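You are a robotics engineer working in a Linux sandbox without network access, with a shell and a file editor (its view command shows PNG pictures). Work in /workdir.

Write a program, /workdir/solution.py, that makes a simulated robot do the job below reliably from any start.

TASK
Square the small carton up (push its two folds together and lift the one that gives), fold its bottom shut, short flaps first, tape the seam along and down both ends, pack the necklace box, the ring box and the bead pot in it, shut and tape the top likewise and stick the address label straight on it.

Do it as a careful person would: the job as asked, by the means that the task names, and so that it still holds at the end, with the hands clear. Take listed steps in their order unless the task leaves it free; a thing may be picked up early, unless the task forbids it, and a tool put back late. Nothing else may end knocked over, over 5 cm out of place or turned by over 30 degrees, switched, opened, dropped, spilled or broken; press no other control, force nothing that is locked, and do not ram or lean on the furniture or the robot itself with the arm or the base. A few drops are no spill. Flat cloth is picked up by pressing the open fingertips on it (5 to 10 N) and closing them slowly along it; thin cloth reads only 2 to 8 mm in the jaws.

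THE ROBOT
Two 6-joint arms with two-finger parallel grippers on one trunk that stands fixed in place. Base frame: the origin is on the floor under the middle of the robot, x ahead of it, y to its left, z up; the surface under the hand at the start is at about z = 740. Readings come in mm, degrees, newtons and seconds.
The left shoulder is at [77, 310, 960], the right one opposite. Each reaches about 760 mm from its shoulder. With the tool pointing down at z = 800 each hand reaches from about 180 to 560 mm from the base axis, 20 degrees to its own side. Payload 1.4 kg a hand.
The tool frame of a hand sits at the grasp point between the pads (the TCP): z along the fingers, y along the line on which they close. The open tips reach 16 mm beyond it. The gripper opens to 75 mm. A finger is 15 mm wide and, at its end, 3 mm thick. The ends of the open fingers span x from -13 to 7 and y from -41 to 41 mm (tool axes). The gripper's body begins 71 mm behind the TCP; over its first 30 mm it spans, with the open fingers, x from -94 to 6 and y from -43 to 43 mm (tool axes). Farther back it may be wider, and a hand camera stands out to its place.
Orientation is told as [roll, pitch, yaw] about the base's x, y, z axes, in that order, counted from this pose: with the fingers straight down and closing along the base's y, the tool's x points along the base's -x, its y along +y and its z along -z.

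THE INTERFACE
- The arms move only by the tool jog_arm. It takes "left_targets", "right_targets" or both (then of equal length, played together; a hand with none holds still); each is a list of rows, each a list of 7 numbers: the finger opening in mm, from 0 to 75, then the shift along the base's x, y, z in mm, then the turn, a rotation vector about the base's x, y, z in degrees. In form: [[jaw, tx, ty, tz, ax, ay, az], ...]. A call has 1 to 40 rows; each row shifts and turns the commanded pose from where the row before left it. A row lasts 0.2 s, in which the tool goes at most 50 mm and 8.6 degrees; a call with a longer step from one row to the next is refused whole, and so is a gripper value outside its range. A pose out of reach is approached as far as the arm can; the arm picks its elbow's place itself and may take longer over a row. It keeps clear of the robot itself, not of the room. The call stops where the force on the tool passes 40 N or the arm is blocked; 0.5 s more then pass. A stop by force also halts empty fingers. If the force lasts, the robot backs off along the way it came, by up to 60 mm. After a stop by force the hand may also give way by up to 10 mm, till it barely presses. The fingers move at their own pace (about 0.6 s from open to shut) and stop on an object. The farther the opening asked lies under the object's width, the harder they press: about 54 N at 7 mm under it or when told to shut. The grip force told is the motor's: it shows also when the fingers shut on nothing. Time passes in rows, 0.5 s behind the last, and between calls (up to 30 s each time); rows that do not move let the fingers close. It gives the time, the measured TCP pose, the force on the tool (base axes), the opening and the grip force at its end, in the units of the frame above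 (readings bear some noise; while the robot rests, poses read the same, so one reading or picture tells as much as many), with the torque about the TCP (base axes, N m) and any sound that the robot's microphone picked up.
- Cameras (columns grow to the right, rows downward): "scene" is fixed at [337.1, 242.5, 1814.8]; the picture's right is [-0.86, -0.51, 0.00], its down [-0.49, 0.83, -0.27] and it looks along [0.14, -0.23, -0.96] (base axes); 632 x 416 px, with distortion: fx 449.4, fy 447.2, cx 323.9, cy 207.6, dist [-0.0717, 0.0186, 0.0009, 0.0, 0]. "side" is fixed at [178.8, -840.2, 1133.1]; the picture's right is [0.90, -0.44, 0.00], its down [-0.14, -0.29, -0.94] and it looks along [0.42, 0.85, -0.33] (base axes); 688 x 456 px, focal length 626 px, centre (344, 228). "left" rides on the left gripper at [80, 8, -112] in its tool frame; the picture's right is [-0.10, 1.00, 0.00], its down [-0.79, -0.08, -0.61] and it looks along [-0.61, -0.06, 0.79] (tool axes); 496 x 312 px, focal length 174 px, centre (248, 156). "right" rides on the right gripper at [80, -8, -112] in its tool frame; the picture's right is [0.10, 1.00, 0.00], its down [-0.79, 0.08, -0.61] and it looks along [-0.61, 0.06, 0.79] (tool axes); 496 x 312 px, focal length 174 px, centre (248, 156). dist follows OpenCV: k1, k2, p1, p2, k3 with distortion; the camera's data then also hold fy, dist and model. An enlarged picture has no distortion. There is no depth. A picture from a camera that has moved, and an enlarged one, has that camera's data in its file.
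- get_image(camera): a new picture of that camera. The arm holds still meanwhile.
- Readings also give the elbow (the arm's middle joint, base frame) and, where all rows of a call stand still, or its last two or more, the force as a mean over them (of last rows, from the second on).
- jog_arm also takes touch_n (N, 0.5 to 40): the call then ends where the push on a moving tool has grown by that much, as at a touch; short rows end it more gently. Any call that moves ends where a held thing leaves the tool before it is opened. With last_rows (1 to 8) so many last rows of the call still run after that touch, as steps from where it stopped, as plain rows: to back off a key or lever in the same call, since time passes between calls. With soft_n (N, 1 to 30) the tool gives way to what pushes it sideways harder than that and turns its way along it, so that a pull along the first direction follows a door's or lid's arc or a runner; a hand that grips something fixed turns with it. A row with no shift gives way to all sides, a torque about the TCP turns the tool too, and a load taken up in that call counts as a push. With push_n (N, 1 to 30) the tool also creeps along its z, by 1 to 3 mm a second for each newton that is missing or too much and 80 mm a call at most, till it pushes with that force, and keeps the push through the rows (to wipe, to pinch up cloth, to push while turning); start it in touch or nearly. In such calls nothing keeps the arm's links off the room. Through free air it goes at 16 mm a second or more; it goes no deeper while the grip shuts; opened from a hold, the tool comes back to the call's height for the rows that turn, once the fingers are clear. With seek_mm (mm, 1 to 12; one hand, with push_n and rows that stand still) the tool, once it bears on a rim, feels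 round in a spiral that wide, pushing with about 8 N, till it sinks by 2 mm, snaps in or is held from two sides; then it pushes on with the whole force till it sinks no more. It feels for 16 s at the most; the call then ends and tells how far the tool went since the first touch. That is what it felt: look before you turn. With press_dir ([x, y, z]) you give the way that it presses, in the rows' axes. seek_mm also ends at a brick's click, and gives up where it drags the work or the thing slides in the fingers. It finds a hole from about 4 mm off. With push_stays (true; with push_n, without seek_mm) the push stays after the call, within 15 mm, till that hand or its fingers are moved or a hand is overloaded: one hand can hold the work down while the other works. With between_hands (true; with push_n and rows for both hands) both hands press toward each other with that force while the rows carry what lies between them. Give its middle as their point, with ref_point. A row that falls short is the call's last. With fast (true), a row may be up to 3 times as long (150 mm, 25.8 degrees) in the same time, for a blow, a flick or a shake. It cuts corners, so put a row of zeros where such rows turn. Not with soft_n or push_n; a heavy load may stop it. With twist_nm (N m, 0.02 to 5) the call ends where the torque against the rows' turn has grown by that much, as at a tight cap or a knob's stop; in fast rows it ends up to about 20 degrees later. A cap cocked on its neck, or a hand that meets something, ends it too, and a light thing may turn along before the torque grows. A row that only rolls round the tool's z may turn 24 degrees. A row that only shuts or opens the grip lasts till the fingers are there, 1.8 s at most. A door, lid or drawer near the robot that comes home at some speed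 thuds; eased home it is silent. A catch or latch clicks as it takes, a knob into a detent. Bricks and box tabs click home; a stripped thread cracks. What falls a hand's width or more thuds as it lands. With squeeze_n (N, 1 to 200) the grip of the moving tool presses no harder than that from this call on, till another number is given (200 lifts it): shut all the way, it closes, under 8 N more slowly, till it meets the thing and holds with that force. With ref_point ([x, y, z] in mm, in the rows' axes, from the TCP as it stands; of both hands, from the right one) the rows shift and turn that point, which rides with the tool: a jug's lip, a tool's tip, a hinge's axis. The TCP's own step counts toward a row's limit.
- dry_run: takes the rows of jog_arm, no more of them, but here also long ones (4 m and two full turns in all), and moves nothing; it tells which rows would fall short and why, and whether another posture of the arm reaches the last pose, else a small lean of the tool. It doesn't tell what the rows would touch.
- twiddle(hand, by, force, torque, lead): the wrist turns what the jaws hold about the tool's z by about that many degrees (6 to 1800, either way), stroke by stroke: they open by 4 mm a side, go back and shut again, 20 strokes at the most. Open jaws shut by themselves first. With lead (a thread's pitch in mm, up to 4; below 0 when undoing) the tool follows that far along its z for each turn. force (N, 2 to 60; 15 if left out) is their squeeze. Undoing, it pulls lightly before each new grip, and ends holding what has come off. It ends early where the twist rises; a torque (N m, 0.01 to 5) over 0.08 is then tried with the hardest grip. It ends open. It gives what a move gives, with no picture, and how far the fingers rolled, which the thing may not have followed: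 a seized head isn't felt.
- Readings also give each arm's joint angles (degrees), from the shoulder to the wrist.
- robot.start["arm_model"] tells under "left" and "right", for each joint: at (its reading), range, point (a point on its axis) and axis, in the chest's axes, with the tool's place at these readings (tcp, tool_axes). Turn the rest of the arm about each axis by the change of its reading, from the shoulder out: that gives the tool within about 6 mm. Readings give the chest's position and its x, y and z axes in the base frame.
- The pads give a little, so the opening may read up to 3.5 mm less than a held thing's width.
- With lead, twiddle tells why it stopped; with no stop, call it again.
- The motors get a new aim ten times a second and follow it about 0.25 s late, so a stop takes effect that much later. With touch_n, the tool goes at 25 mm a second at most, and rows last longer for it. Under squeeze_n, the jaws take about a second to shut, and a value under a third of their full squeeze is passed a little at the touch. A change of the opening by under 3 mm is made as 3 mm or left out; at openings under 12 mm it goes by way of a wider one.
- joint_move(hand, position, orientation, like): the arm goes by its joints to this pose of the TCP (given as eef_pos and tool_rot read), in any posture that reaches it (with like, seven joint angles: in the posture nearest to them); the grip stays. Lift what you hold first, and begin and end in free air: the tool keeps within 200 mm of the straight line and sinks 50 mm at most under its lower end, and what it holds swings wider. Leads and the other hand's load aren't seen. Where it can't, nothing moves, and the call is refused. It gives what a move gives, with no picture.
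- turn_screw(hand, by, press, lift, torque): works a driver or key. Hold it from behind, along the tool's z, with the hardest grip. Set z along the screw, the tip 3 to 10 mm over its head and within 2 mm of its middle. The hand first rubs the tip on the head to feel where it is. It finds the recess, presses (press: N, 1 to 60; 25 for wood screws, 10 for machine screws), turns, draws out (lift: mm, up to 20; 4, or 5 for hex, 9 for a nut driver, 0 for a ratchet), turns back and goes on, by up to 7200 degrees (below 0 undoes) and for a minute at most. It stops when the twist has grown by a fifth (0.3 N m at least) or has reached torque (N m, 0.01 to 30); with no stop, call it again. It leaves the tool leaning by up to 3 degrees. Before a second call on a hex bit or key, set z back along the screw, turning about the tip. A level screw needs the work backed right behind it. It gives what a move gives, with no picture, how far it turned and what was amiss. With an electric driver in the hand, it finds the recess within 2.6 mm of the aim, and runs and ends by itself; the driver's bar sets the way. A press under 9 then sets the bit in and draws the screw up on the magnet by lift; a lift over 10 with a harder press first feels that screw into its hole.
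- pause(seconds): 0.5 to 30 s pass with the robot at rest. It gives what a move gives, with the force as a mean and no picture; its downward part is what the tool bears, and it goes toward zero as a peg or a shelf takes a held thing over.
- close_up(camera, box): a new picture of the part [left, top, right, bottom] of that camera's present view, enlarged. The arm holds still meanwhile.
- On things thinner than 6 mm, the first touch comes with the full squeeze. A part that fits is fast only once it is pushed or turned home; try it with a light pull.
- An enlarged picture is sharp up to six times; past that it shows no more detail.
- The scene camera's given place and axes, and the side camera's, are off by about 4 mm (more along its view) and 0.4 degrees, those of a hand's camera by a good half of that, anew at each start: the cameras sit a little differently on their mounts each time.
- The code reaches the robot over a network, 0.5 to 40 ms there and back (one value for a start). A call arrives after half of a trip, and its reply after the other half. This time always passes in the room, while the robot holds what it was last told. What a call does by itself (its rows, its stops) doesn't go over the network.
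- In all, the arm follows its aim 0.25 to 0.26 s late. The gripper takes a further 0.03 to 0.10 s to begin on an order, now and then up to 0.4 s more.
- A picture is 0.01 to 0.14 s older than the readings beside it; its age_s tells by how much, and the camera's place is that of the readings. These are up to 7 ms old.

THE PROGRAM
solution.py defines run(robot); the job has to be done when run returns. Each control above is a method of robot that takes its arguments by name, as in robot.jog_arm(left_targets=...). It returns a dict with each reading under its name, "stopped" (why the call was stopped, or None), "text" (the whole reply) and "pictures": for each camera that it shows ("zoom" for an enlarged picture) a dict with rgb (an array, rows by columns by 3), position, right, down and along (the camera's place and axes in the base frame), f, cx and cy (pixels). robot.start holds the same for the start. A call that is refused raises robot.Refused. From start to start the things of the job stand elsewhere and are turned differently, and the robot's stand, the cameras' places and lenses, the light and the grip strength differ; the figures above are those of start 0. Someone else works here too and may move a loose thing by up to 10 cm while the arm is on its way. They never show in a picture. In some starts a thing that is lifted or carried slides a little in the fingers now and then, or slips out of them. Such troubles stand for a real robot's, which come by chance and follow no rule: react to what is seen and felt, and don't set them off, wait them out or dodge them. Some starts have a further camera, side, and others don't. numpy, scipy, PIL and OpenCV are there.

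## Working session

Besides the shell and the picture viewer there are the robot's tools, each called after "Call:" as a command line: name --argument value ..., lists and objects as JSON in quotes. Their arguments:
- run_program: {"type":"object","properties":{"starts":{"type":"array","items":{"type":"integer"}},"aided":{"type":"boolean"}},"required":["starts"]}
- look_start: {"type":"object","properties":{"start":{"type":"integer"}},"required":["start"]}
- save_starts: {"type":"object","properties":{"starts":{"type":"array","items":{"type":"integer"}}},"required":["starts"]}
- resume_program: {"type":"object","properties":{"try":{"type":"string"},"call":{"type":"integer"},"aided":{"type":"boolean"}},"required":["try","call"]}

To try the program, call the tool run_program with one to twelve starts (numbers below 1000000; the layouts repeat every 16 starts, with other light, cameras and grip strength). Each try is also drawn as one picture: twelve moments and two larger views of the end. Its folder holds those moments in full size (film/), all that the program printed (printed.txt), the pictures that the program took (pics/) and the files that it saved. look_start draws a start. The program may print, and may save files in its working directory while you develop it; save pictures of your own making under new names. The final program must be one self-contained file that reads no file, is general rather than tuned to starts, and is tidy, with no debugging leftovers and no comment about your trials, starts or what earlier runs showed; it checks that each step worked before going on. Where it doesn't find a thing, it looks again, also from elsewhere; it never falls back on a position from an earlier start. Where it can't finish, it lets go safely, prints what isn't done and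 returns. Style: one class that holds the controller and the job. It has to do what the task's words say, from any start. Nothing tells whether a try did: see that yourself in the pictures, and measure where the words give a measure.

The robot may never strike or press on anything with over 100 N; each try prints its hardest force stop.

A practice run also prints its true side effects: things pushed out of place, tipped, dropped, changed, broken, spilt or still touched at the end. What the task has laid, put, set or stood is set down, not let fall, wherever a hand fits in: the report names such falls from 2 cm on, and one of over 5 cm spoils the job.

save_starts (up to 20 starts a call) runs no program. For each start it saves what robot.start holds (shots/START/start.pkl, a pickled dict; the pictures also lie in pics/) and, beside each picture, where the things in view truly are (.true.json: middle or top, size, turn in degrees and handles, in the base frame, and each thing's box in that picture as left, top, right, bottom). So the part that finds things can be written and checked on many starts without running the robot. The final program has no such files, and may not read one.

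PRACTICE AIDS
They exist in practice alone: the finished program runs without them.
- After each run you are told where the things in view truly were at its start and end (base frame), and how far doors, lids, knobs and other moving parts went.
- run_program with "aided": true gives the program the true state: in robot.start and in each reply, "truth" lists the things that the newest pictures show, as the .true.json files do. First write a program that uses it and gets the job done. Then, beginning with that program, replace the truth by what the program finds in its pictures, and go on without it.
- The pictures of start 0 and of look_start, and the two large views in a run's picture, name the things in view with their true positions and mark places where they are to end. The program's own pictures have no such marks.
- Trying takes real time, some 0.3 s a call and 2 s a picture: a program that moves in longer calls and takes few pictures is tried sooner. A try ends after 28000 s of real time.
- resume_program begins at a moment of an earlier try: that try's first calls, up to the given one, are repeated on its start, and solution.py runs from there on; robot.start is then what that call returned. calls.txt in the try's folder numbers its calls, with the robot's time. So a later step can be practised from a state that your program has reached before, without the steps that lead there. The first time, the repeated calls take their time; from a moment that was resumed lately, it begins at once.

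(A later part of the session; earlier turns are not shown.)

```bash
cd /workdir && cat src/06_things.py
```

```text
# -------------------------------------------------------------------- the things
# A thing's pose begins with x, y and yaw; its shape is a list of convex parts.

def placed(parts, x, y, yaw):
    return [part @ turn(Z, yaw).T + vec(x, y, TABLE) for part in parts]


def disc(x, y, radius, heights):
    return np.array([vec(x, y, z) + radius * level(a) for a in range(0, 360, 15) for z in heights])


def rigid(*parts):
    return lambda pose: placed(parts, *pose[:3])


def tipping(axis, *parts):
    """The shape of a thing that may have fallen over about an axis; its pose ends with the angle of that."""
    def shape(pose):
        tipped = [part @ turn(axis, pose[3]).T for part in parts]
        block = around(np.vstack(tipped), 0)
        return placed([part - block.p + Z * block.half for part in tipped], *pose[:3])

    return shape


def size_of(name, pose):
    return np.ptp(np.vstack(KINDS[name].shape((0, 0, 0, *pose[3:]))), axis=0)


def period_of(name, pose):
    return 180 if name in GOODS and pose[3] else KINDS[name].period


def panel(x0, z0, x1, z1, half):
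    return np.vstack([grid((x,), (-half, half), (z - 1.7, z + 1.7)) for x, z in ((x0, z0), (x1, z1))])


def carton(pose):
    """The opened carton: the middle of its walls (x, y, yaw of the seam), its tilt about the seam, how far its walls
    are off square, and how far its flaps are folded in: the upper ones (left, right, near, far), all lower ones."""
    x, y, yaw, tilt, skewed, *upper, lower = pose
    parts = []
    for out, (half, reach, hinge), angle in zip((-X, X, -Y, Y), ((72, 101.7, 47),) * 2 + ((102, 71.7, 50.5),) * 2, upper):
        along = np.cross(Z, out) * half
        for knots in ([(0, -hinge), (0, hinge)], *([(0, end * hinge), (70 * sin(a), end * (hinge + 70 * cos(a)))]
                                                   for end, a in ((1, angle), (-1, lower)))):
            parts.append(np.array([out * (reach - inward) + Z * z for inward, z in knots])[:, None]
                         + grid((-1, 1), (-1.7, 1.7), (-1.2, 1.2)) @ np.array([along, out, Z]))
    form = turn(X, -tilt) @ np.array([[1, -sin(skewed), 0], [0, cos(skewed), 0], [0, 0, 1]])
    parts = np.reshape(parts, (12, 16, 3)) @ form.T
    return placed(parts - Z * parts[..., 2].min(), x, y, yaw)


def carton_edges(view, pose):
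    """The pixels at which a view shows the edges of the standing carton's walls and flaps."""
    sheets = []
    for (wall, upper, lower), angle in zip(np.reshape(carton(pose), (4, 3, 2, 2, 4, 3)).mean(axis=4), pose[5:9]):
        foot = wall[0] if pose[9] else lower[1]
        sheets += [((wall[1, 0], *foot, wall[1, 1]), False), ((upper[0, 0], *upper[1], upper[0, 1]), bool(angle > 25))]
    canvas = np.zeros(view.light.shape, np.uint8)
    for points, closed in sorted(sheets, key=lambda sheet: np.mean(sheet[0], axis=0)[2]):
        outline = np.round((project(view, np.array(points)) - 0.5) * 16).astype(np.int32)
        cv2.fillConvexPoly(canvas, outline, 0, cv2.LINE_8, 4)
        cv2.polylines(canvas, [outline], closed, 1, 3, cv2.LINE_8, 4)
    return canvas > 0


def ramp(values, low, high):
    return np.clip((values - low) / (high - low), 0, 1)


def table_colour(view):
    return (np.hypot(view.red, view.yellow) < 0.075) & (np.abs(view.light) < 0.45)


def card_colour(view):
    return ramp(view.yellow, 0.11, 0.18) * ramp(view.red, 0.1, 0.16) * ramp(view.red, 1.0, 0.8)


def label_colour(view):
    white = ramp(view.light, 0.1, 0.22).astype(np.float32)
    return cv2.morphologyEx(white, cv2.MORPH_CLOSE, cv2.getStructuringElement(cv2.MORPH_ELLIPSE, (7, 7)))


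def pot_colour(view):
    """The pot's lid is pale, and the beads in it are pink."""
    return np.maximum.reduce([ramp(view.red - view.yellow, 0.035, 0.065) * ramp(view.light, -0.8, -0.6),
                              ramp(view.light, 0.25, 0.35), ramp(view.red, 0.1, 0.16) * ramp(view.red - view.yellow, -0.02, 0.03)])


# For each thing: its shape, how much a pixel looks like it, and after how many degrees it looks the same again.
# The flat carton's pose is the middle of the wall that lies on the table, heading for the fold that has to come up.
Kind = namedtuple("Kind", "shape colour period")
KINDS = {
    "tape gun": Kind(rigid(disc(38.5, 5.3, 37.7, (56,)), grid((-151, -22), (-33, -11), (17, 41))),
                     lambda view: ramp(view.red - np.maximum(view.yellow, 0), 0.2, 0.3), 360),
    "flat carton": Kind(rigid(panel(-97.5, 1.7, 99, 1.7, 121), panel(99, 1.7, 237, 6.5, 116.5), panel(-97, 5.5, 41, 10.5, 116.5),
                              panel(41, 11, 237.5, 11, 121), panel(-100, 3, 240, 9, 50)), card_colour, 180),
    "carton": Kind(carton, card_colour, 180),
    "feeder": Kind(rigid(grid((-60, 60), (-60, 60), (0, 73))),
                   lambda view: np.maximum(ramp(view.light, -0.45, -0.65), 0.8 * label_colour(view)), 90),
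    "label": Kind(rigid(grid((-45, 45), (-30, 30), (75,))), label_colour, 180),
    "necklace box": Kind(tipping(X, grid((-70, 70), (-22, 22), (0, 26))),
                         lambda view: ramp(view.yellow - view.red, 0.1, 0.18) * ramp(view.yellow, 0.14, 0.22), 180),
    "ring box": Kind(tipping(Y, grid((-25, 25), (-25, 25), (0, 36))),
                     lambda view: np.maximum(ramp(view.yellow, -0.06, -0.14) * ramp(view.light, -0.2, -0.4),
                                             ramp(view.light, -0.7, -0.9)), 90),
    "bead pot": Kind(tipping(Y, disc(0, 0, 24, (50, 55)), disc(0, 0, 22, (0, 36))), pot_colour, 15),
}
GUN_REST = disc(39, 5, 53, (5, 56)), grid((70, 156), (-66, 0), (0, 58))     # the gun's roll and head: its shape is what is red
TAPING_GRIP = 17, 1     # the hand's slant and its camera's side on the gun's handle
LABEL_ROOM = grid((-48, 48), (-33, 33), (45, 80))   # what the hands have to keep out of at the label on its feeder
LABEL_HEIGHT = TABLE + 75
FIXED = ("feeder", "label", "tape gun")
# How each of the goods goes into the carton: its place along and across the seam, the side of the hand's camera,
# the hand's tilt and lean, and how deep and how far off its middle it is gripped.
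Stow = namedtuple("Stow", "along across side tilt lean depth offset")
GOODS = {"necklace box": Stow(-10, 30, -1, 3, 10, 12, 0), "ring box": Stow(39, -26, 1, 10, -5, 13, 14),
         "bead pot": Stow(-21, -26, -1, 10, -5, 14, 0)}
# The table, the part of it where the instructions stand, and the robot's stand.
ROOM = [Block(vec(1000, 0, 0), np.eye(3), vec(780, 2000, TABLE)), Block(vec(1020, -200, TABLE), np.eye(3), vec(300, 450, 280)),
        Block(vec(0, 0, 460), np.eye(3), vec(110, 400, 480))]
# The upper flaps in the order of folding: where the carton's pose holds their angle, and from which angle on they count as folded.
FLAPS = {"right": (6, 46), "left": (5, 46), "far": (8, 26), "near": (7, 26)}
# Where the carton stands (x, y, the yaw of its seam) to have its bottom and its top folded, to be taped, and to be rolled over.
FOLDING = vec(465, -175, -54), vec(484, -192, -56)
TAPING = vec(442, -104, -37)
LYING = vec(480, -160, -65)        # where it is best stood up from
ROLLING = vec(432, -192, -54), vec(425, -212, -54), vec(430, -235, -54)
WORK = np.vstack([disc(*place[:2], share * radius, (TABLE + 8,))                  # the part of the table that all this takes
                  for place, radius in ((TAPING, 175), (FOLDING[1], 130), (ROLLING[1], 150)) for share in (0.3, 0.55, 0.8, 1)])
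HANDOVER = np.vstack([disc(385, 45, radius, (TABLE + 8,)) for radius in (20, 50, 80, 105)])         # the part that both hands reach
```

```bash
cd /workdir && cat src/10_motion.py
```

```text
class Packer:
    def __init__(self, robot):
        self.robot = robot
        self.read = dict(robot.start)
        self.scene = robot.start["pictures"]["scene"]
        self.skew = {hand: np.zeros(12) for hand in SIDE}
        self.held = {hand: np.zeros((0, 3)) for hand in SIDE}       # points of what a hand carries, in its frame
        self.poses, self.things = {}, {}                            # what stands on the table, and blocks around it
        self.taken = {}                                             # for a hand: what it carries, from where, and the way there
        self.gun_home = self.grip = self.pinch = None               # where the tape gun lay; how it and the label are held
        self.rolling = None                                         # the place for rolling the carton over
        self.former = None                                          # the carton's pose before the last step
        self.surveyed, self.seams, self.packed, self.labelled = False, 0, {}, False        # how far the job has got
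        self.creased = set()                                        # the flaps that have been bent, each with its end's number
        self.top = None                                             # the table top's outline
        self.tints = {}                                             # the table top's colour in each camera
        self.asked, self.way = {}, {}                               # the pose asked of each arm, and what it is meant to give
        self.adrift = set()                                         # the arms whose asked pose is only roughly known
        for hand in SIDE:
            self.take_over(hand, min(75.0, self.read[hand + "_width"]))

    # ---------------------------------------------------------------- moving

    def call(self, name, **arguments):
        reply = getattr(self.robot, name)(**arguments)
        self.read.update(reply)
        return reply

    def reading(self, hand):
        turned = Rotation.from_euler("xyz", self.read[hand + "_tool_rot"], degrees=True).as_matrix()
        return np.array(self.read[hand + "_eef_pos"], float), turned @ DOWN

    def place(self, hand, q):
        """Where the tool truly is when the motors read these angles."""
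        p, R = chain(hand, q + self.skew[hand][:6])[2:]
        return p + self.skew[hand][6:9], R

    def joints(self, hand, way):
        """The motors' angles that truly bring the tool to a way."""
        return joints_for(hand, way.p - self.skew[hand][6:9], way.R) - self.skew[hand][:6]

    def pose(self, hand):
        return self.place(hand, joints_for(hand, *self.reading(hand)))

    def tip(self, hand, at=TIP):
        p, R = self.pose(hand)
        return p + R @ at

    def width(self, hand):
        return self.read[hand + "_width"]

    def strayed(self, hand):
        """Whether something keeps the hand from its way."""
        return norm(self.pose(hand)[0] - self.way[hand].p) > 35

    def take_over(self, hand, jaw):
        """Go on from where the hand is, as the robot does after a stop."""
        self.asked[hand] = self.reading(hand)
        self.way[hand] = Way(*self.pose(hand), jaw, NONE, NONE)
        self.adrift.update(SIDE)

    def anchor(self, hand):
        """Rows only shift the asked pose, so name it outright once the hand is in free air again."""
        p, R = self.asked[hand]
        self.call("joint_move", hand=hand, position=p.tolist(), like=list(self.read[hand + "_joint angles"]),
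                  orientation=Rotation.from_matrix(R @ DOWN).as_euler("xyz", degrees=True).tolist())
        self.adrift.remove(hand)

    def command(self, hand, way):
        """The pose to ask of the soft arm so that it comes to lie, and to push, as the way says."""
        q = self.joints(hand, way)
        points, hinges, p, _ = chain(hand, q)
        give = np.degrees((np.cross(hinges, p - points) @ way.force / 1000 + hinges @ way.torque) / STIFF)
        q = q + give * LAG / max(norm(chain(hand, q + give)[2] - p), LAG)
        wanted = chain(hand, q)[2]
        low, high = np.maximum(RANGE[:, 0] + 1.5, vec(-180, -180, BEND + 6, -180, -180, -180)), RANGE[:, 1] - 1.5
        for _ in range(3):                  # at a joint's end the others make up for the place
            if (q >= low).all() and (q <= high).all():
                break
            q = np.clip(q, low, high)
            points, hinges, p, _ = chain(hand, q)
            slopes = np.radians(np.cross(hinges, p - points)).T * ((q > low) & (q < high))
            q = q + np.linalg.solve(slopes.T @ slopes + np.diag([1.0, 1, 1, 4, 4, 4]), slopes.T @ (wanted - p))
        return chain(hand, np.clip(q, low, high))[2:]

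    def move(self, left=None, right=None, speed=200.0, spin=40.0, rest=0, **options):
        """Take the hands through their ways together, on straight lines."""
        plans = {hand: [ways] if isinstance(ways, Way) else list(ways)
                 for hand, ways in (("left", left), ("right", right)) if ways is not None}
        stations = {hand: [(self.way[hand], self.asked[hand])] for hand in plans}
        for k in range(max(map(len, plans.values()))):
            legs = {hand: (stations[hand][-1][0], plans[hand][min(k, len(plans[hand]) - 1)]) for hand in plans}
            seconds = max(max(norm(b.p - a.p) / speed, norm(turn_vector(b.R @ a.R.T)) / spin,
                              norm(self.command(hand, b)[0] - self.command(hand, a)[0]) / speed)
                          for hand, (a, b) in legs.items())
            count = max(1, int(np.ceil(seconds / 0.2 - 1e-6)))
            for step in range(1, count + 1):
                self.add_station(stations, {hand: between(*legs[hand], step / count) for hand in plans})
        for line in stations.values():
            line += line[-1:] * rest
        for first in range(0, len(next(iter(stations.values()))) - 1, 40):
            self.play({hand: line[first:first + 41] for hand, line in stations.items()}, options)

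    def go(self, hand, ways, **options):
        self.move(**{hand: ways}, **options)

    def add_station(self, stations, ways):
        """Append one step for each hand, cut into as many rows as the robot's limits ask for."""
        goals = {hand: self.command(hand, way) for hand, way in ways.items()}
        starts = {hand: stations[hand][-1][1] for hand in ways}
        steps = {hand: (goals[hand][0] - starts[hand][0], turn_vector(goals[hand][1] @ starts[hand][1].T)) for hand in ways}
        count = int(max(max(norm(shift) / 49, norm(twist) / 8.5) for shift, twist in steps.values())) + 1
        for hand, (shift, twist) in steps.items():
            p, R = starts[hand]
            stations[hand] += [(ways[hand], (p + shift * k / count, turn(twist, k / count) @ R)) for k in range(1, count + 1)]

    def play(self, stations, options):
        rows = {hand + "_targets": [[float(way.jaw), *map(float, p - p0), *map(float, turn_vector(R @ R0.T))]
                                    for (_, (p0, R0)), (way, (p, R)) in zip(line, line[1:])]
                for hand, line in stations.items()}
        reply = self.call("jog_arm", **rows, **options)
        short = re.search(r"out of reach[^\n]*?row (\d+)", reply["text"])
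        for hand, line in stations.items():
            self.way[hand], self.asked[hand] = line[min(int(short.group(1)), len(line) - 1) if short else -1]
            if reply["stopped"]:
                self.take_over(hand, self.way[hand].jaw)
        if reply["stopped"] or short:
            raise Trouble(f"an arm was stopped ({reply['stopped'] or 'out of reach'})")

    def shifted(self, hand, by=NONE, **changes):
        """The hand's present way, shifted and without its push."""
        return self.way[hand]._replace(**{"p": self.way[hand].p + by, "force": NONE, "torque": NONE, **changes})

    def settle(self, hand, way, at=TIP, within=1.5):
        """Go to a way through free air, and make up for what the joints' friction leaves over."""
        aim = way
        for _ in range(3):
            self.go(hand, aim, speed=100, rest=1)
            miss = way.p + way.R @ at - self.tip(hand, at)
            if norm(miss) < within or norm(miss) > 15:
                break
            aim = aim._replace(p=aim.p + miss)
        return aim.p - way.p

    # ---------------------------------------------------------------- finding a path

    def hand_points(self, hand, p, R, jaw):
        return np.vstack([p + np.vstack([*hand_parts(jaw), self.held[hand]]) @ R.T, wrist_motor(hand, p, R)])

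    def room(self, hand, q, jaw):
        """How far a posture keeps from each obstacle, less the distance that is wanted there."""
        other, way = OTHER[hand], self.way[OTHER[hand]]
        p, R = self.place(hand, q)
        points, theirs = np.vstack([self.hand_points(hand, p, R, jaw), p + TIPS @ R.T]), self.hand_points(other, *way[:3])
        arm, their_arm = spine(hand, q), spine(other, self.joints(other, way))
        return vec(*[min(outside(points, block) - 22, outside(arm[14:], block) - 55)
                     for block in sum(self.things.values(), ROOM)],
                   norm(arm[:, None] - their_arm).min() - 165, norm(points[:, None] - theirs).min() - 40,
                   norm(points[:, None] - their_arm).min() - 70, norm(theirs[:, None] - arm).min() - 70,
                   norm(points[:, None] - arm[:14]).min() - 70, 3 * leeway(hand, q) - 9)

    def fits(self, hand, way):
        return self.room(hand, self.joints(hand, way), way.jaw).min() > 0

    def others(self, *names):
        return [other for other in self.things if other not in names]

    def gap(self, points, names):
        """How far some points keep from the named things."""
        return min([outside(points, block) for name in names for block in self.things.get(name, ())] + [100])

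    def ease(self, hand, ways, names=()):
        """The least leeway of the arm, or the least gap between the hand and the named things, in some ways."""
        return min(min(leeway(hand, self.joints(hand, way)), self.gap(self.hand_points(hand, *way[:3]), names)) for way in ways)

    def reaching(self, hand, points, R):
        """Tool axes that are tilted outwards just enough to reach all of some points with the fingertips."""
        across = np.cross(unit((points[0] - vec(60, 300 * SIDE[hand], 0)) * vec(1, 1, 0)), Z)
        tilted = [turn(across, tilt) @ R for tilt in range(0, 46, 3)]
        return max(tilted, key=lambda R: min(self.ease(hand, [touch(point, R) for point in points]), 7))

    def travel(self, hand, goal, upright=False, speed=240):
        """Go to a way around all obstacles, turning the joints evenly; upright keeps the hand's load level."""
        start = self.way[hand]
        ends = [self.joints(hand, way) for way in (start, goal)]
        if leeway(hand, ends[1]) < 0:
            raise Trouble(f"the {hand} arm can't reach its goal")
        jaw = max(start.jaw, goal.jaw) if not len(self.held[hand]) else self.width(hand)
        least = [np.minimum(self.room(hand, q, jaw), 0) - 3 for q in ends]

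        def postures(knots, step):
            return [q for a, b in zip(knots, knots[1:]) for q in np.linspace(a, b, int(np.abs(b - a).max() / step) + 2)[1:]]

        def clear(q, slack):
            R = self.place(hand, q)[1]
            if upright and (R @ start.R.T)[2, 2] < cos(35):
                return False
            wanted = np.minimum(*[np.minimum(low + 0.8 * np.abs(q - end).max(), 0) for low, end in zip(least, ends)])
            wanted[:-1] = np.minimum(wanted[:-1], -slack)
            return (self.room(hand, q, jaw) >= wanted).all()

        def raised(way, height, aside=NONE):
            inward = unit((vec(60, 300 * SIDE[hand], 0) - way.p) * vec(1, 1, 0))
            return self.joints(hand, way._replace(p=way.p + aside + Z * height + inward * 0.4 * max(height - 80, 0)))

        random = np.random.default_rng(0)
        routes = [[]] + [[raised(start, a), raised(goal, b)] for a, b in product((0, 50, 110, 160, 210), repeat=2)]
        routes += [[raised(start, a, 60 * level(bearing)), raised(goal, b, 60 * level(bearing) * (b > 100))]
                   for a, b, bearing in product((80, 160, 220), (0, 50, 160), range(0, 360, 60))]
        routes += [[(ends[0] + ends[1]) / 2 + random.normal(size=6) * vec(15, 25, 25, 30, 25, 10) * (1 + k / 400)] for k in range(600)]
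        routes += [[end + random.normal(size=6) * vec(15, 20, 20, 25, 20, 10) for end in ends] for _ in range(900)]
        routes = [[ends[0], *route, ends[1]] for route in routes]
        routes.sort(key=lambda knots: norm(np.diff(knots, axis=0) * vec(2, 2, 2, 1, 1, 0.5)).sum())
        for slack, knots in product((0, 9), routes):
            if all(clear(q, slack) for part in (knots[1:-1], postures(knots, 15), postures(knots, 3)) for q in part):
                path = [self.place(hand, q) for q in postures(knots, 8)]
                ways = [between(start, goal, (k + 1) / len(path))._replace(p=p, R=R) for k, (p, R) in enumerate(path)]
                self.go(hand, ways[:-1] + [goal], speed=speed, spin=42)
                if self.strayed(hand):
                    raise Trouble(f"the {hand} hand is caught on something")
                if hand in self.adrift:
                    self.anchor(hand)
                return
        raise Trouble(f"no free path for the {hand} arm")

    def approach(self, left, right):
        """Bring both hands to their ways, one after the other."""
        goals = {"left": left, "right": right}
        first = max(SIDE, key=lambda hand: self.room(hand, self.joints(hand, goals[hand]), goals[hand].jaw)[-6:-2].min())
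        if self.room(first, self.joints(first, goals[first]), goals[first].jaw)[-6:-2].min() < -20:
            self.park(OTHER[first])
        for hand in (first, OTHER[first]):
            self.travel(hand, goals[hand])
        self.confirm()

    def park(self, *hands):
        """Take hands out of the work's and the scene camera's way."""
        for hand in hands:
            side = SIDE[hand]
            way = touch(vec(230, 540 * side, 990), turn(Z, 50 * side) @ turn(Y, -20) @ DOWN, 0 if len(self.held[hand]) else 75)
            if norm(way.p - self.way[hand].p) > 10:
                self.travel(hand, way)
```

```bash
cd /workdir && cat src/20_look.py src/30_goods.py
```

```text
    # ---------------------------------------------------------------- looking

    def view(self, camera, picture):
        """Make a view of a picture: the camera's true place, colours against the table top's, the robot masked."""
        colour = np.log(cv2.GaussianBlur(picture["rgb"].astype(np.float32), (0, 0), 0.7) + 6)
        view = View(np.array(picture["position"]), np.column_stack([picture[key] for key in ("right", "down", "along")]),
                    picture["f"], vec(picture["cx"], picture["cy"]),
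                    colour[..., 0] - colour[..., 1], colour[..., 1] - colour[..., 2], colour[..., 1], None)
        if camera in SIDE:
            view = self.mounted(camera, view, self.reading(camera), self.skew[camera])
        parts = []
        for hand in SIDE:
            p, R = self.pose(hand)
            own = hand_parts(self.width(hand))[:3 if hand == camera else 5]
            parts += [p + grown(part, 5 if hand == camera else 10) @ R.T for part in own]
            if hand != camera:
                parts += [point + grid(*[(-50, 50)] * 3) for point in spine(hand, joints_for(hand, p, R))]
                parts += [grown(wrist_motor(hand, p, R), 12)]
        free = silhouette(view, [part for part in parts if ((part - view.p) @ view.R)[:, 2].min() > 5]) == 0
        top = silhouette(view, [grid((x, x + 50), (y, y + 50), (TABLE,)) for x in range(350, 700, 50) for y in range(-650, 400, 50)
                                if (vec(x, y, TABLE) - view.p) @ view.R[:, 2] > 80]) > 0
        top &= free & (np.abs(view.red) < 0.2) & (np.abs(view.yellow - 0.05) < 0.25) & (view.light > np.log(70))
        if top.mean() > 0.08 or camera not in self.tints:
            self.tints[camera] = [np.median(channel[top if top.any() else free]) for channel in view[4:7]]
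        return View(*view[:4], *(channel - tint for channel, tint in zip(view[4:7], self.tints[camera])), free)

    @staticmethod
    def mounted(hand, view, reading, skew):
        """A hand camera's view, moved from its reported place to its true one."""
        p, R = chain(hand, joints_for(hand, *reading) + skew[:6])[2:]
        change = R @ reading[1].T
        return view._replace(p=p + skew[6:9] + R @ skew[9:] + change @ (view.p - reading[0]), R=change @ view.R)

    def look(self, camera):
        return self.view(camera, self.call("get_image", camera=camera)["pictures"][camera])

    def overview(self, point=None, size=None):
        """An undistorted picture by the scene camera: of all that it sees, or of a stretch around a point."""
        whole = self.scene["rgb"].shape[1::-1]
        box = vec(0, 0, *whole)
        if point is not None:
            local = (point - self.scene["position"]) @ np.column_stack([self.scene[key] for key in ("right", "down", "along")])
            middle = local[:2] / local[2] * self.scene["f"] + (self.scene["cx"], self.scene["cy"])
            half = np.minimum(vec(whole[0] / whole[1], 1) * self.scene["f"] * size / 2 / local[2], box[2:] / 2)
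            middle = np.clip(middle, half, whole - half)
            box = np.concatenate([middle - half, middle + half])
        return self.view("scene", self.call("close_up", camera="scene", box=[int(v) for v in box])["pictures"]["zoom"])

    def viewpoints(self, hand, point, distances, heights=(50, 62, 74, 86)):
        """Ways from which the hand's camera sees a point above the fingers, with their joint angles."""
        found = []
        for distance, height, bearing, roll in product(distances, heights, range(0, 360, 20), range(0, 360, 30)):
            towards = level(bearing) * cos(height) - Z * sin(height)
            R = axes(towards, level(roll) + Z * 0.01) @ turn(Y, 10)
            way = touch(point - towards * distance, R, 75, at=LENS)
            q = self.joints(hand, way)
            if (q > RANGE[:, 0] + 10).all() and (q < RANGE[:, 1] - 10).all() and q[2] > BEND + 25:
                found.append((way, q))
        return found

    def look_at(self, hand, point, distance, wish=lambda way: 0.0, **options):
        """Take a picture of a point with a hand, from the nearest good place."""
        here = self.joints(hand, self.way[hand])
        choices = self.viewpoints(hand, point, (distance, distance * 1.2), **options)
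        for way, _ in sorted(choices, key=lambda choice: wish(choice[0]) + 0.3 * norm(choice[1] - here)):
            if self.fits(hand, way):
                self.travel(hand, way)
                return self.look(hand)
        raise Trouble(f"the {hand} hand finds no place to look from")

    def know(self, name, pose):
        """Keep a thing's pose and a block around it; None takes it off the table."""
        self.poses.pop(name, None)
        self.things.pop(name, None)
        if pose is not None:
            parts = placed([LABEL_ROOM], *pose) if name == "label" else KINDS[name].shape(pose)
            parts = parts[1:] + placed(GUN_REST, *pose) if name == "tape gun" else [np.vstack(parts)]
            self.poses[name], self.things[name] = vec(*pose), [around(part, pose[2]) for part in parts]

    def sight(self, view, name, but=()):
        """A view with the mask of a thing's colour, and where neither the robot nor another thing interferes."""
        others = [grown(part, 4)
                  for other, pose in self.poses.items() if other not in (name, *but) for part in KINDS[other].shape(pose)]
        if "tape gun" in self.poses and name != "tape gun":
            others += [grown(part, 4) for part in placed(GUN_REST, *self.poses["tape gun"])]
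        if name == "carton" and self.packed:
            others += placed([grid((-88, 88), (-58, 58), (0, 62))], *self.poses["carton"][:3])
        known = view.free & (silhouette(view, [part for part in others if ((part - view.p) @ view.R[:, 2]).min() > 5]) == 0)
        if name in ("bead pot", "ring box", "feeder", "carton"):
            known &= silhouette(view, self.patches(view, limit=1000 if name == "feeder" else 720)) > 0
        return view, KINDS[name].colour(view), known

    def patches(self, view, near=None, within=None, limit=1000):
        """Squares that cover the table top, or its part near a point, in front of a camera."""
        middles = grid(np.arange(200, limit, 20), np.arange(-900, 800, 20), (TABLE,))
        middles = middles[(middles - view.p) @ view.R[:, 2] > 40]
        if near is not None:
            middles = middles[norm(middles[:, :2] - near[:2]) < within]
        return [middle + grid((-10, 10), (-10, 10), (0,)) for middle in middles if self.inland(middle) > 10]

    def inland(self, point):
        """How far a point lies inside the table top's outline."""
        return cv2.pointPolygonTest(self.top, (float(point[0]), float(point[1])), True)

    def find_table(self, *views):
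        sheet = np.stack(np.meshgrid(np.arange(0, 1300, 4.0), np.arange(-1100, 1000, 4.0), TABLE), axis=-1)[:, :, 0]
        plain = np.any([(sample(view, table_colour(view) & view.free, sheet) > 0.5) & (norm(sheet - view.p) < 2 * (view.p[2] - TABLE))
                        for view in views], axis=0)
        plain = cv2.morphologyEx(plain.astype(np.uint8), cv2.MORPH_OPEN, np.ones((5, 5)))
        _, regions, stats, _ = cv2.connectedComponentsWithStats(plain)
        if len(stats) < 2:
            raise Trouble("the table isn't seen")
        self.top = cv2.convexHull(sheet[regions == 1 + stats[1:, cv2.CC_STAT_AREA].argmax()][:, :2].astype(np.float32))

    def locate(self, name, views, guess, within=0, spread=(12, 12, 6), turns=None, but=()):
        """A thing's pose in some views, looked for within a distance of a guess; and how badly it matches."""
        kind = KINDS[name]
        sights = [self.sight(view, name, but) for view in views]
        if within:
            turns = period_of(name, guess) / 2 if turns is None else turns
            region = self.patches(views[0], vec(*guess), within)
            guess = search(sights[0], kind.shape, guess, guess[2] + np.arange(-turns, turns + 1, 7.5), region)
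        pose, _, misfit = fit(sights, kind.shape, guess, spread)
        return pose, misfit

    def spot(self, name, view, guess, within):
        """Locate a thing in a view; one of the goods may stand or lie."""
        guesses = [(*guess[:3], tilt) for tilt in (0, 90)] if name in GOODS else [guess]
        found = []
        for each, reach in product(guesses, (0, within)):
            pose, misfit = self.locate(name, [view], each, reach, but=("flat carton",) * (name in GOODS))
            found.append((pose, misfit + 0.04 * (name in GOODS and each[3] > 0)))
            if misfit < 0.12:
                break
        return min(found, key=lambda each: each[1])

    def hunt(self, name, guess=(450, -100, 0), gone=False):
        """Find a thing anywhere on the table: with the scene camera, or else with the hands' cameras.

        If it has been seen to be gone from the guess, the scene camera isn't believed to see it there."""
        self.know(name, None)
        pose, misfit = self.spot(name, self.overview(), guess, 1500)
        misfit += gone and norm(pose[:2] - guess[:2]) < 20
        places = sorted(product((400, 580), range(-560, 400, 180)), key=lambda place: norm(place - vec(*guess[:2])))
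        while misfit > 0.4 and places:
            place = vec(*places.pop(0), TABLE)
            hand = "left" if place[1] > -100 else "right"
            self.park(OTHER[hand])
            pose, misfit = self.spot(name, self.look_at(hand, place, 300), [*place[:2], guess[2]], 200)
        if misfit > 0.4:
            raise Trouble(f"the {name} isn't found")
        self.know(name, pose)
        return pose

    def is_there(self, hand, name, within):
        """Measure a thing under a hand with its camera; tells whether it is about where it was thought to be."""
        before = self.poses[name]
        pose, misfit = self.spot(name, self.look(hand), before, 130); log('seen', name, pose, misfit)
        if misfit > (0.5 if norm((pose - before)[:2]) < 12 else 0.35):
            self.go(hand, self.shifted(hand, Z * 50))
            self.park(hand)
            self.hunt(name, before, gone=True)
            return False
        period = period_of(name, pose)
        pose[2] = nearest(pose[2], before[2], period) if period > 45 else before[2]
        self.know(name, pose)
        return norm(pose - before) < within

    def confirm(self, view=None):
        """Make sure that the carton still stands where it was measured, as far as the arms let it be seen."""
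        name = "carton" if "carton" in self.poses else "flat carton"
        middle = self.things[name][0].p
        view, card, known = self.sight(view or self.overview(middle, 620), "carton", but=("flat carton",))
        cover = silhouette(view, KINDS[name].shape(self.poses[name])) > 0
        pixel = norm(middle - view.p) / view.f
        close = cv2.blur(cover.astype(np.float32), (int(120 / pixel),) * 2) > 0.01
        loads = [grown(self.way[hand].p + load @ self.way[hand].R.T, 10) for hand, load in self.held.items() if len(load)]
        wrong = known & close & (silhouette(view, loads) == 0) & np.where(cover, table_colour(view), card > 0.5)
        wrong = cv2.morphologyEx(wrong.astype(np.uint8), cv2.MORPH_OPEN, np.ones((int(12 / pixel),) * 2)); log('confirm', round(wrong.sum() * pixel ** 2))
        if wrong.sum() * pixel ** 2 > 900:
            raise Trouble("the carton has been moved")

    def survey(self):
        """Find the table and all things on it, and learn where the hands truly are."""
        self.things["unknown"] = [Block(vec(520, 0, TABLE), np.eye(3), vec(280, 900, 75))]
        self.park(*sorted(SIDE, key=lambda hand: -SIDE[hand] * self.way[hand].p[1]))
        view = self.overview()
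        self.find_table(view)
        missing = []
        for name in ("tape gun", "flat carton", "feeder", *GOODS):
            pose, misfit = self.locate(name, [view], (500, -100, 0, *[0] * (name in GOODS)), 1500)
            if misfit < 0.4:
                self.know(name, pose)
            else:
                missing.append(name)
        if "flat carton" in missing:
            missing.remove("flat carton")
            self.hunt("flat carton")
        self.measure_flat()
        if not missing:
            del self.things["unknown"]
        for hand in SIDE:
            self.calibrate(hand)
        self.find_table(view, *map(self.look, SIDE))
        for name in missing:
            self.hunt(name)
        self.find_label()
        self.things.pop("unknown", None)
        sweep = grid(np.linspace(-106, 106, 9), np.linspace(-75, 150, 8), (50,))
        self.rolling = max(ROLLING, key=lambda place: min(self.gap(placed([sweep], *place)[0], FIXED), 45))
        self.surveyed = True

    def measure_flat(self):
        """Measure the flat carton; the slots between its upper flaps tell which end is which."""
        x, y, yaw = self.poses["flat carton"]
        view = self.overview(vec(x, y, TABLE) + 70 * level(yaw), 520)
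        pose, misfit = self.locate("flat carton", [view], (x, y, yaw), 130, turns=30)
        if misfit > 0.15:
            pose = self.hunt("flat carton", (x, y, yaw))
            view = self.overview(vec(*pose[:2], TABLE) + 70 * level(pose[2]), 520)
        ends = [pose, vec(*pose[:2] + 140 * level(pose[2])[:2], pose[2] + 180)]
        slots = grid(np.arange(33, 48), (-105, -90, -75, 75, 90, 105), (12,))
        dark = [sample(view, view.light, placed([slots], *end)[0].reshape(-1, 6, 3)).min(axis=0).mean() for end in ends]
        pose = self.locate("flat carton", [view], ends[int(np.argmin(dark))])[0]
        self.know("flat carton", (*pose[:2], nearest(pose[2], -80)))

    def calibrate(self, hand):
        """Learn how the arm differs from its readings, from pictures of the flat carton in many postures."""
        for _ in range(3):
            pose = self.poses["flat carton"]
            choices = self.viewpoints(hand, vec(*pose[:2], TABLE) + 70 * level(pose[2]), (290, 350, 410), (38, 50, 62, 74, 86))
            choices = [choice for choice in choices if self.fits(hand, choice[0])]
            chosen, shots = [], []
            for _ in range(min(7, len(choices))):
                chosen.append(max(choices, key=lambda choice: min(
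                    [norm((choice[1] - q) * vec(0.5, 1, 1, 1, 1.5, 0.6)) for _, q in chosen] or [-abs(choice[1][5])])))
            for way, _ in sorted(chosen, key=lambda choice: choice[1][5]):
                self.travel(hand, way)
                shots.append((self.look(hand), self.reading(hand)))
            self.park(hand)
            self.measure_flat()
            skew, agreeing = self.skew_from(hand, shots)
            if agreeing >= 4 and norm(self.poses["flat carton"] - pose) < 3:
                self.skew[hand] = skew
                self.way[hand] = Way(*self.place(hand, joints_for(hand, *self.asked[hand])), 75, NONE, NONE)
                return
        raise Trouble(f"the {hand} arm can't be calibrated")

    def skew_from(self, hand, shots):
        """The skew that explains pictures of the flat carton, and how many of them agree with it."""
        parts = KINDS["flat carton"].shape(self.poses["flat carton"])

        def misses(skew):
            out = [skew / SKEW_SPREAD]
            for (view, reading), seen, weight in matches:
                true = self.mounted(hand, view, reading, skew)
                out.append(0.3 * weight @ np.concatenate([true.p - seen.p, turn_vector(true.R @ seen.R.T)]))
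            return np.concatenate(out)

        skew = np.zeros(12)
        for blurs, spread, limit in (((10, 7, 4, 2), 1.0, 0.1), ((7, 4, 2), 0.6, 0.06), ((4, 2, 1, 1), 0.6, 0.03)):
            matches = []
            for shot in shots:
                view = self.mounted(hand, *shot, skew)
                change, information, misfit = fit([self.sight(view, "flat carton")], lambda _: parts, np.zeros(6),
                                                  vec(12, 12, 12, 3, 3, 3) * spread, blurs, nudged)
                if misfit < limit:
                    matches.append((shot, nudged(view, change), np.linalg.cholesky(information).T))
            skew = least_squares(misses, skew, loss="cauchy", f_scale=1.5).x
        return skew, int((norm(misses(skew)[12:].reshape(-1, 6)) < 4).sum())

    # ---------------------------------------------------------------- handling the goods

    def grips(self, hand, name, pose, depth, tilts=range(-40, 41, 8), offsets=(0,)):
        """The ways to grip one of the goods, the best first, each with how much room it leaves."""
        _, width, height = size_of(name, pose)
        depth = 28 if pose[3] else min(depth, height - 7)
        others = self.others(name, "flat carton" * bool(pose[3]))
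        found = []
        for yaw, tilt, offset in product(pose[2] + np.arange(0, 360, period_of(name, pose)), tilts, offsets):
            point = vec(*pose[:2], TABLE + height - depth) - level(yaw) * offset * (not pose[3])
            way = touch(point, grasp_axes(level(yaw), tilt), width + 20)
            ways = [way._replace(p=way.p + Z * up) for up in (0, 30, 70)]
            free = min(self.ease(hand, ways, others), min(self.hand_points(hand, *way[:3])[:, 2]) - TABLE + 2)
            found.append((min(free, 6) + 0.2 * min(self.ease(hand, ways), 20) - 0.03 * abs(tilt) - 0.08 * abs(offset), free, way))
        return [grip[1:] for grip in sorted(found, key=lambda grip: -grip[0])]

    def pick(self, hand, name, plan):
        """Grip one of the goods where it is seen and lift it a little; plan(pose) gives the grip and what is to follow."""
        for _ in range(6):
            way = plan(self.poses[name])[0]
            self.travel(hand, way._replace(p=way.p + Z * 70, jaw=75))
            if not self.is_there(hand, name, 15):
                continue
            pose = self.poses[name]
            way, sequel = plan(pose)
            if norm(way.p + Z * 70 - self.way[hand].p) > 15 or norm(turn_vector(way.R @ self.way[hand].R.T)) > 20:
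                continue
            self.go(hand, way._replace(p=way.p + Z * 55))
            miss = self.settle(hand, way._replace(p=way.p + Z * 35))
            if not self.is_there(hand, name, 12):
                continue
            self.go(hand, way._replace(p=way.p + miss), speed=80, rest=1)
            self.go(hand, self.shifted(hand, jaw=0), rest=5, squeeze_n=15)
            if np.abs(self.width(hand) + 1 - size_of(name, pose)).min() < 4:
                self.take(hand, name, pose)
                self.go(hand, self.shifted(hand, Z * 12), speed=60)
                return sequel
            self.let_go(hand, 75)
            self.go(hand, self.shifted(hand, Z * 70))
        raise Trouble(f"the {name} can't be gripped")

    def take(self, hand, name, pose):
        """Note that a hand holds a thing that it has gripped on the table."""
        p, R = self.pose(hand)
        self.know(name, pose)
        self.held[hand] = (np.vstack([corners(block) for block in self.things[name]]) - p) @ R
        self.taken[hand] = name, pose, self.way[hand]
        self.know(name, None)

    def shift(self, name, spots):
        """Carry one of the goods to the first spot, of those that spots(pose) gives, that suits."""
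        others = self.others(name)

        def plan(hand, pose):
            grips, goals = self.grips(hand, name, pose, 22, offsets=(0, 30, -30)[:3 if name == "necklace box" else 1]), spots(pose)
            for need, (free, grip) in product((5, 1), grips[:6]):
                for goal in goals if free >= need else ():
                    T = turn(Z, goal[2] - pose[2])
                    way = Way(vec(*goal[:2], 0) + T @ (grip.p - vec(*pose[:2], 0)), T @ grip.R, grip.jaw - 4, NONE, NONE)
                    if self.ease(hand, [way, way._replace(p=way.p + Z * 70)], others) > need:
                        return grip, (goal, way._replace(jaw=0))
            raise Trouble(f"there is no way to move the {name}")

        hand = max(SIDE, key=lambda hand: min(self.grips(hand, name, self.poses[name], 19)[0][0], 6 if hand == "left" else 5))
        self.park(OTHER[hand])
        self.set_down(hand, name, *self.pick(hand, name, lambda pose: plan(hand, pose)))

    def set_down(self, hand, name, pose, way):
        self.travel(hand, way._replace(p=way.p + Z * 14), upright=True)
        self.go(hand, way._replace(p=way.p + self.settle(hand, way._replace(p=way.p + Z * 8)), force=-Z), speed=30, rest=1)
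        self.let_go(hand, min(self.width(hand) + 17, 75))
        self.know(name, pose)
        self.go(hand, self.shifted(hand, Z * 70))

    def let_go(self, hand, jaw):
        self.go(hand, self.shifted(hand, jaw=jaw), rest=3, squeeze_n=200)
        self.held[hand] = np.zeros((0, 3))
        self.taken.pop(hand, None)

    def vacant(self, name, pose, margin):
        """Whether a thing would stand well on the table and apart from all other things."""
        block = around(np.vstack(KINDS[name].shape(pose)), pose[2])
        points = block.p + grid(np.linspace(-1, 1, 7), (-1, 0, 1), (-1,)) * block.half @ block.R.T + Z * 4
        return min(map(self.inland, points)) > 12 and self.gap(points, self.others(name)) > margin

    def shared_spots(self, name, pose):
        """Free spots that both hands reach."""
        goals = [vec(*goal, pose[3]) for goal in grid(range(300, 481, 20), range(-20, 121, 20), pose[2] + np.arange(-90, 91, 30))]
        goals.sort(key=lambda goal: norm((goal[:3] - (380, 35, pose[2])) * vec(1, 1, 0.2)))
        return [goal for goal in goals if self.vacant(name, goal, 25)]

    @staticmethod
    def in_zone(zone, name, pose):
        return outside(zone, around(np.vstack(KINDS[name].shape(pose)), pose[2])) < 25

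    def in_the_way(self, zone, but=None):
        """Those of the goods that stand close to some points on the table."""
        return [name for name in GOODS if name != but and name in self.poses and self.in_zone(zone, name, self.poses[name])]

    def clear_away(self, zone, but=None):
        """Put the goods aside that are in the way; what the left hand doesn't reach, the right one brings nearer to it."""
        wide = grown(zone, 6)
        for _ in range(7):
            if not self.in_the_way(zone, but):
                return
            name = max(self.in_the_way(zone, but), key=lambda name: self.grips("left", name, self.poses[name], 19)[0][0])

            def spots(pose):
                goals = [vec(*goal, pose[3]) for goal in grid(range(300, 560, 20), range(100, 460, 20), pose[2] + vec(0, -45, 45))]
                goals.sort(key=lambda goal: norm((goal - pose)[:3] * vec(1, 1, 0.3)) + 0.5 * norm(goal[:2] - (330, 120)))
                goals = [goal for goal in goals if self.vacant(name, goal, 15) and not self.in_zone(wide, name, goal)]
                goals.sort(key=lambda goal: not self.vacant(name, goal, 32))
                return goals + self.shared_spots(name, pose)

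            self.shift(name, spots)
        raise Trouble("the goods can't be put aside")
```

```bash
cd /workdir && cat src/60_tape.py src/80_job.py
```

```text
    # ---------------------------------------------------------------- the tape gun
    # Its frame lies in the roller: x forward, y along the roller, z up as it is used. A grip is the tool's pose in it.

    @staticmethod
    def gun_frame(pose, up=0.0):
        """The frame of the gun that lies on its side."""
        Q = turn(Z, pose[2])
        return vec(*pose[:2], TABLE + 29 + up) + Q @ vec(142, -52, 0), np.column_stack([Q[:, 0], -Z, Q[:, 1]])

    @staticmethod
    def gun_grip(slant, side):
        """A grip across the handle, with the camera on the roll's side (1) or away from it (-1)."""
        return vec(-192, 9, 30), axes(vec(sin(slant), cos(slant), 0), side * X)

    @staticmethod
    def gun_way(grip, roller, G, push=NONE, weight=4.7, jaw=0.0):
        """The way that brings the gun's frame to a pose, bears its weight and pushes with the roller."""
        p = roller + G @ grip[0]
        torque = np.cross(roller - p, push) + np.cross(roller + G @ vec(-130, 0, 45) - p, weight * Z)
        return Way(p, G @ grip[1], jaw, push + weight * Z, torque / 1000)

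    def gun_ease(self, grip, *poses):
        return self.ease("right", [self.gun_way(grip, *self.gun_frame(pose, up), jaw=55) for pose in poses for up in (0, 70)],
                         self.others("tape gun"))

    def gun_ready(self, pose, need=4):
        """Whether the gun would lie out of the carton's way, and so that it can be taken up for taping."""
        return pose[1] < -482 - 7 * need and self.gun_ease(self.gun_grip(*TAPING_GRIP), pose) > need

    def ready_place(self, home):
        """Such a pose that is near the gun's own place."""
        changes = sorted(grid((0, -25, -50, 25), range(-175, 51, 25), range(-90, 91, 5)), key=norm)
        return next((home + change for change in changes if self.gun_ready(home + change, 9)), home)

    def lift_gun(self, plan):
        """Grip the gun where it is seen and lift it; plan(pose) gives the grip and the pose to lay it down in."""
        for _ in range(6):
            pose = self.poses["tape gun"]
            self.travel("right", self.gun_way(plan(pose)[0], *self.gun_frame(pose, 80), weight=0, jaw=75))
            if not self.is_there("right", "tape gun", 15):
                continue
            pose = self.poses["tape gun"]
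            grip, goal = plan(pose)
            way = self.gun_way(grip, *self.gun_frame(pose), weight=0, jaw=55)
            if norm(turn_vector(way.R @ self.way["right"].R.T)) > 25:
                continue
            miss = self.settle("right", way._replace(p=way.p + Z * 45))
            if not self.is_there("right", "tape gun", 12):
                continue
            self.go("right", way._replace(p=way.p + miss), speed=80, rest=1)
            self.go("right", self.shifted("right", jaw=0), rest=4)
            if abs(self.width("right") - 22) < 4:
                (roller, G), (p, R) = self.gun_frame(pose), self.pose("right")
                self.grip = (p - roller) @ G, G.T @ R
                self.gun_home = pose if self.gun_home is None else self.gun_home
                self.take("right", "tape gun", pose)
                self.go("right", self.gun_way(self.grip, *self.gun_frame(pose, 30)), speed=60)
                return goal
            self.let_go("right", 55)
            self.go("right", self.shifted("right", Z * 80))
        raise Trouble("the tape gun can't be gripped")

    def lay_gun(self, pose):
        self.travel("right", self.gun_way(self.grip, *self.gun_frame(pose, 30)))
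        self.go("right", self.gun_way(self.grip, *self.gun_frame(pose, 10)), speed=60)
        self.go("right", self.gun_way(self.grip, *self.gun_frame(pose), weight=1), speed=25, rest=1)
        self.let_go("right", 55)
        self.know("tape gun", pose)
        self.go("right", self.shifted("right", Z * 80))

    def move_gun(self, place):
        """Lay the gun down in the pose that place(home) gives, or turned as far towards it as the wrist allows."""
        def plan(pose):
            goal = place(pose if self.gun_home is None else self.gun_home)
            grips = [self.gun_grip(slant, side) for side, slant in product((-1, 1), (20, 30, 10, 40, 0, -20))]
            for need, short in product((7, 2), sorted(range(-160, 181, 20), key=abs)):
                for grip in grips:
                    if self.gun_ease(grip, pose) > need and self.gun_ease(grip, goal + Z * short) > need:
                        return grip, goal + Z * short
            raise Trouble("the tape gun is out of reach")

        self.lay_gun(self.lift_gun(plan))

    def take_gun(self):
        """Take the gun up as it is held for taping; gives where it lay."""
        def plan(pose):
            if not self.gun_ready(pose, 1):
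                raise Trouble("the tape gun has been moved")
            return self.gun_grip(*TAPING_GRIP), pose

        return self.lift_gun(plan)

    def tape_seam(self):
        """Lay the tape up the right end, along the seam and down the left end, while the left hand holds the carton."""
        middle, seam, across = self.rim(), *self.frame()[1:]
        aside = 0.0

        def gun(along, up, pitch, push=0.0, down=0.0):
            G = np.column_stack([seam * cos(pitch) - Z * sin(pitch), across, seam * sin(pitch) + Z * cos(pitch)])
            return self.gun_way(self.grip, middle + seam * along + across * aside + Z * up, G, seam * push - Z * down)

        def run(*step, left=None, speed=40):
            """Move the gun; gives where the roller has got to, and steers it back to the seam."""
            nonlocal aside
            self.move(left, gun(*step), speed=speed, rest=1)
            p, R = self.pose("right")
            along, off, up = (p - R @ self.grip[1].T @ self.grip[0] - middle) @ np.column_stack([seam, across, Z])
            aside = np.clip(aside - 0.4 * off, -10, 10); self.note_tape(f'{vec(*step)} {aside:.1f}', vec(along, off, up))
            return along, up

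        def hold(up, jaw, down=0.0, brace=0.0, off=0.0, lean=0.0):
            R = turn(seam, -lean) @ axes(seam * sin(41) - Z * cos(41), -seam)
            return touch(middle + seam * 10 + across * off + Z * up, R, jaw, seam * brace - Z * down)

        def beside(up, down=0.0, brace=0.0):
            R = turn(seam, -44) @ turn(across, -28) @ turn(Z, -21) @ axes(-Z, -seam)
            return touch(middle - seam * 28 + across * 52 + Z * up, R, 0, seam * brace - Z * down)

        self.approach(hold(85, 75, off=11, lean=14), gun(155, -46, 92))
        self.go("left", [hold(59, 75, off=11, lean=14), hold(59, 75, lean=14), hold(46, 75),      # one finger outside each flap
                         hold(20, 75, 6), hold(12, 50, 8), hold(0, 40, 15)], speed=50, rest=2)
        run(135, -46, 92)
        run(122, -46, 92)
        run(115.5, -46, 92, speed=25)
        run(115.5, -46, 92, -5, left=hold(0, 40, 15, 2))
        wall = run(115.5, -18, 90, -5, -1)[0]
        for up, push in ((-11, 3.5), (-5, 3), *((up, 2.5) for up in range(0, 33, 4))):
            reached = run(wall, up, 88, -push, -1, left=hold(0, 40, 15, 0.4 * push))[0]
            if reached < wall - 16:
                break
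        aside = 0.0
        run(min(reached, wall - 20), 12, 88, -1, 4, left=hold(0, 40, 15, 1))
        run(60, 12, 88, -1, 8)
        self.go("left", [hold(0, 40), hold(30, 40), beside(30)], speed=100)
        self.go("left", [beside(5), beside(0, 14)], speed=40, rest=1)
        for along, pitch in ((30, 79), (0, 70), (-30, 59), (-55, 50)):
            run(along, 12, pitch, -1, 9)
        reached, top = run(-74, 12, 36, -1, 7)
        for along in range(-82, -140, -5):
            reached, up = run(along, 12, 36, -1, 6 if reached > -92 else 4.5)
            if up < top - 9:
                break
        aside = 0.0
        run(-115.5, -12, 36, 1.5, 1)
        run(-115.5, -14, 36, 6.5, 1, left=beside(0, 14, -2.5))
        run(-115.5, -29, 38, 6.5, 1)
        run(-115.5, -44, 42, 6.5, 1)
        run(-115.5, -44, 55, 5, 1)
        run(-115.5, -44, 55, left=beside(0, 14))
        run(-145, -44, 55)
        self.go("left", [beside(0), beside(40)], speed=100)
        self.expect(left=90, right=90, near=90, far=90)
        self.park("left")

    def tape(self):
        """Tape the seam that is up, and look whether the tape lies along all of it and down both ends."""
        pose = self.take_gun()
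        self.tape_seam()
        self.lay_gun(pose)
        self.park("right")
        self.measure()
        middle, seam, across = self.rim(), *self.frame()[1:]

        def taped(view, line):
            """Tape is redder than the card beside it, or brighter where it shines."""
            sheet = line[:, None] + across * vec(-56, -48, -8, 0, 8, 48, 56)[:, None]
            red, light = (np.median(tone[:, 2:5], axis=1) - np.median(tone[:, (0, 1, 5, 6)], axis=1)
                          for tone in (sample(view, view.red, sheet), sample(view, view.light, sheet)))
            log('tape', ((red + 0.25 * np.maximum(light, 0)) * 100).round().astype(int))
            return (red + 0.25 * np.maximum(light, 0) < 0.03).sum() < 2

        whole = taped(self.overview(middle, 330), middle + seam * np.arange(-96, 97, 8)[:, None])
        for hand, side in SIDE.items():
            edge = middle - side * seam * 104
            view = self.look_at(hand, edge - Z * 30, 200, lambda way: 3 * side * (way.p + way.R @ LENS) @ seam, heights=(15, 25, 35, 45))
            whole &= taped(view, edge - Z * np.arange(9, 31, 3)[:, None])
            self.park(hand)
        if not whole:
            raise Trouble("the tape doesn't cover the seam and both ends")
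        self.seams += 1

    # ---------------------------------------------------------------- the job

    def stands_at(self, place):
        off = self.poses["carton"][:3] - place
        share = 1.5 if any(place is folding for folding in FOLDING) else 1
        return norm(off[:2]) < 13 * share and abs(off[2]) < 5 * share

    def next_step(self):
        """What the state of the work asks for next, and the method that does it; None when all is done."""
        if not self.surveyed:
            return "find all things", self.survey
        for name in (*GOODS, "tape gun"):
            if name not in self.poses and name not in self.packed:
                return f"find the {name}", partial(self.recover, name)
        if self.seams < 2 and not self.gun_ready(self.poses["tape gun"]):
            return "lay the tape gun ready", partial(self.move_gun, self.ready_place)
        if "carton" not in self.poses:
            return "square the carton up", self.square_up
        (tilt, skewed, lower), flaps = self.poses["carton"][[3, 4, 9]].round(), self.unfolded()
        end, folding = ("top", FOLDING[1]) if self.seams else ("bottom", FOLDING[0])
        waiting = [name for name in GOODS if name not in self.packed]
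        if not lower and self.in_the_way(WORK):
            return "put the goods aside", partial(self.clear_away, WORK)
        if tilt and skewed > 28:
            return "square the carton up", self.reopen
        if tilt or not (self.seams or len(flaps) < 4 or self.stands_at(folding)):
            return f"stand the carton with its {end} up", self.stand
        if self.seams == 2:
            off = self.poses["tape gun"] - self.gun_home
            if not self.labelled:
                return "stick the label on", self.stick_label
            if norm(off[:2]) > 25 or abs(nearest(off[2], 0)) > 15:
                return "put the tape gun back", partial(self.move_gun, lambda home: home)
            return None
        if self.seams and not lower:
            place, what, action = self.rolling, "roll the carton over", self.roll_over
        elif self.seams and waiting:
            place, what, action = folding, f"pack the {waiting[0]}", partial(self.pack, waiting[0])
        elif flaps:
            fold = self.fold_short if flaps[0] in SIDE else self.fold_long
            place, what, action = folding, f"fold the {end}'s {flaps[0]} flap", partial(fold, flaps[0])
        else:
            place, what, action = TAPING, f"tape the {end}", self.tape
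        return (what, action) if self.stands_at(place) else (f"slide the carton to where it can {what}", partial(self.slide, place))

    def review(self):
        """Park the hands and look where the loose things are now."""
        self.park(*sorted(SIDE, key=lambda hand: -self.way[hand].p[2]))
        if "carton" in self.poses:
            self.measure()
        view = self.overview()
        for name in (*GOODS, "tape gun"):
            for within in (0, 150) if name in self.poses else ():
                pose, misfit = self.locate(name, [view], self.poses[name], within, turns=None if name in GOODS else 45)
                if misfit < 0.35:
                    if norm((pose - self.poses[name])[:2]) > 8:
                        self.know(name, pose); log('moved', name, pose, misfit)
                    break

    def back_off(self):
        """After a failure: draw the hands back from what they touch, and put down what they still carry."""
        for hand in SIDE:
            self.go(hand, self.shifted(hand), rest=8)
            if self.strayed(hand):
                self.go(hand, self.shifted(hand, self.pose(hand)[0] - self.way[hand].p), speed=80)
            if not len(self.held[hand]) or hand in self.taken and self.width(hand) < 12:
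                self.let_go(hand, max(self.way[hand].jaw, 20))
            for step in [-self.way[hand].R[:, 2] * 50] * (hand not in self.taken) + [Z * 30] * 7:
                way = self.shifted(hand, step)
                if self.gap(self.hand_points(hand, *self.way[hand][:3]), self.things) < 15 and self.ease(hand, [way]) > 2:
                    self.go(hand, way, speed=80)
        for hand, (name, pose, way) in list(self.taken.items()):
            if name == "tape gun":
                self.lay_gun(pose)
            else:
                self.set_down(hand, name, pose, way)

    def attempt(self, action):
        """Do something; gives whether it went without trouble."""
        try:
            action()
            return True
        except (Trouble, self.robot.Refused) as trouble:
            print(f"trouble: {trouble}")
            return False

    def work(self):
        """Do step after step and look at the result of each; one that fails is begun anew, up to three times."""
        tries = Counter()
        while step := self.next_step():
            what, action = step
            tries[what] += 1
            if tries[what] > 4:
                break
            self.former = self.poses.get("carton")
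            if not self.attempt(action):
                self.attempt(self.back_off)
            if self.surveyed and not (self.attempt(self.review) or self.attempt(self.review)):
                break
        self.attempt(partial(self.park, *SIDE))
        print(f"Not done: {what}, and all that follows it." if step else "The carton is packed, taped and labelled.")
```

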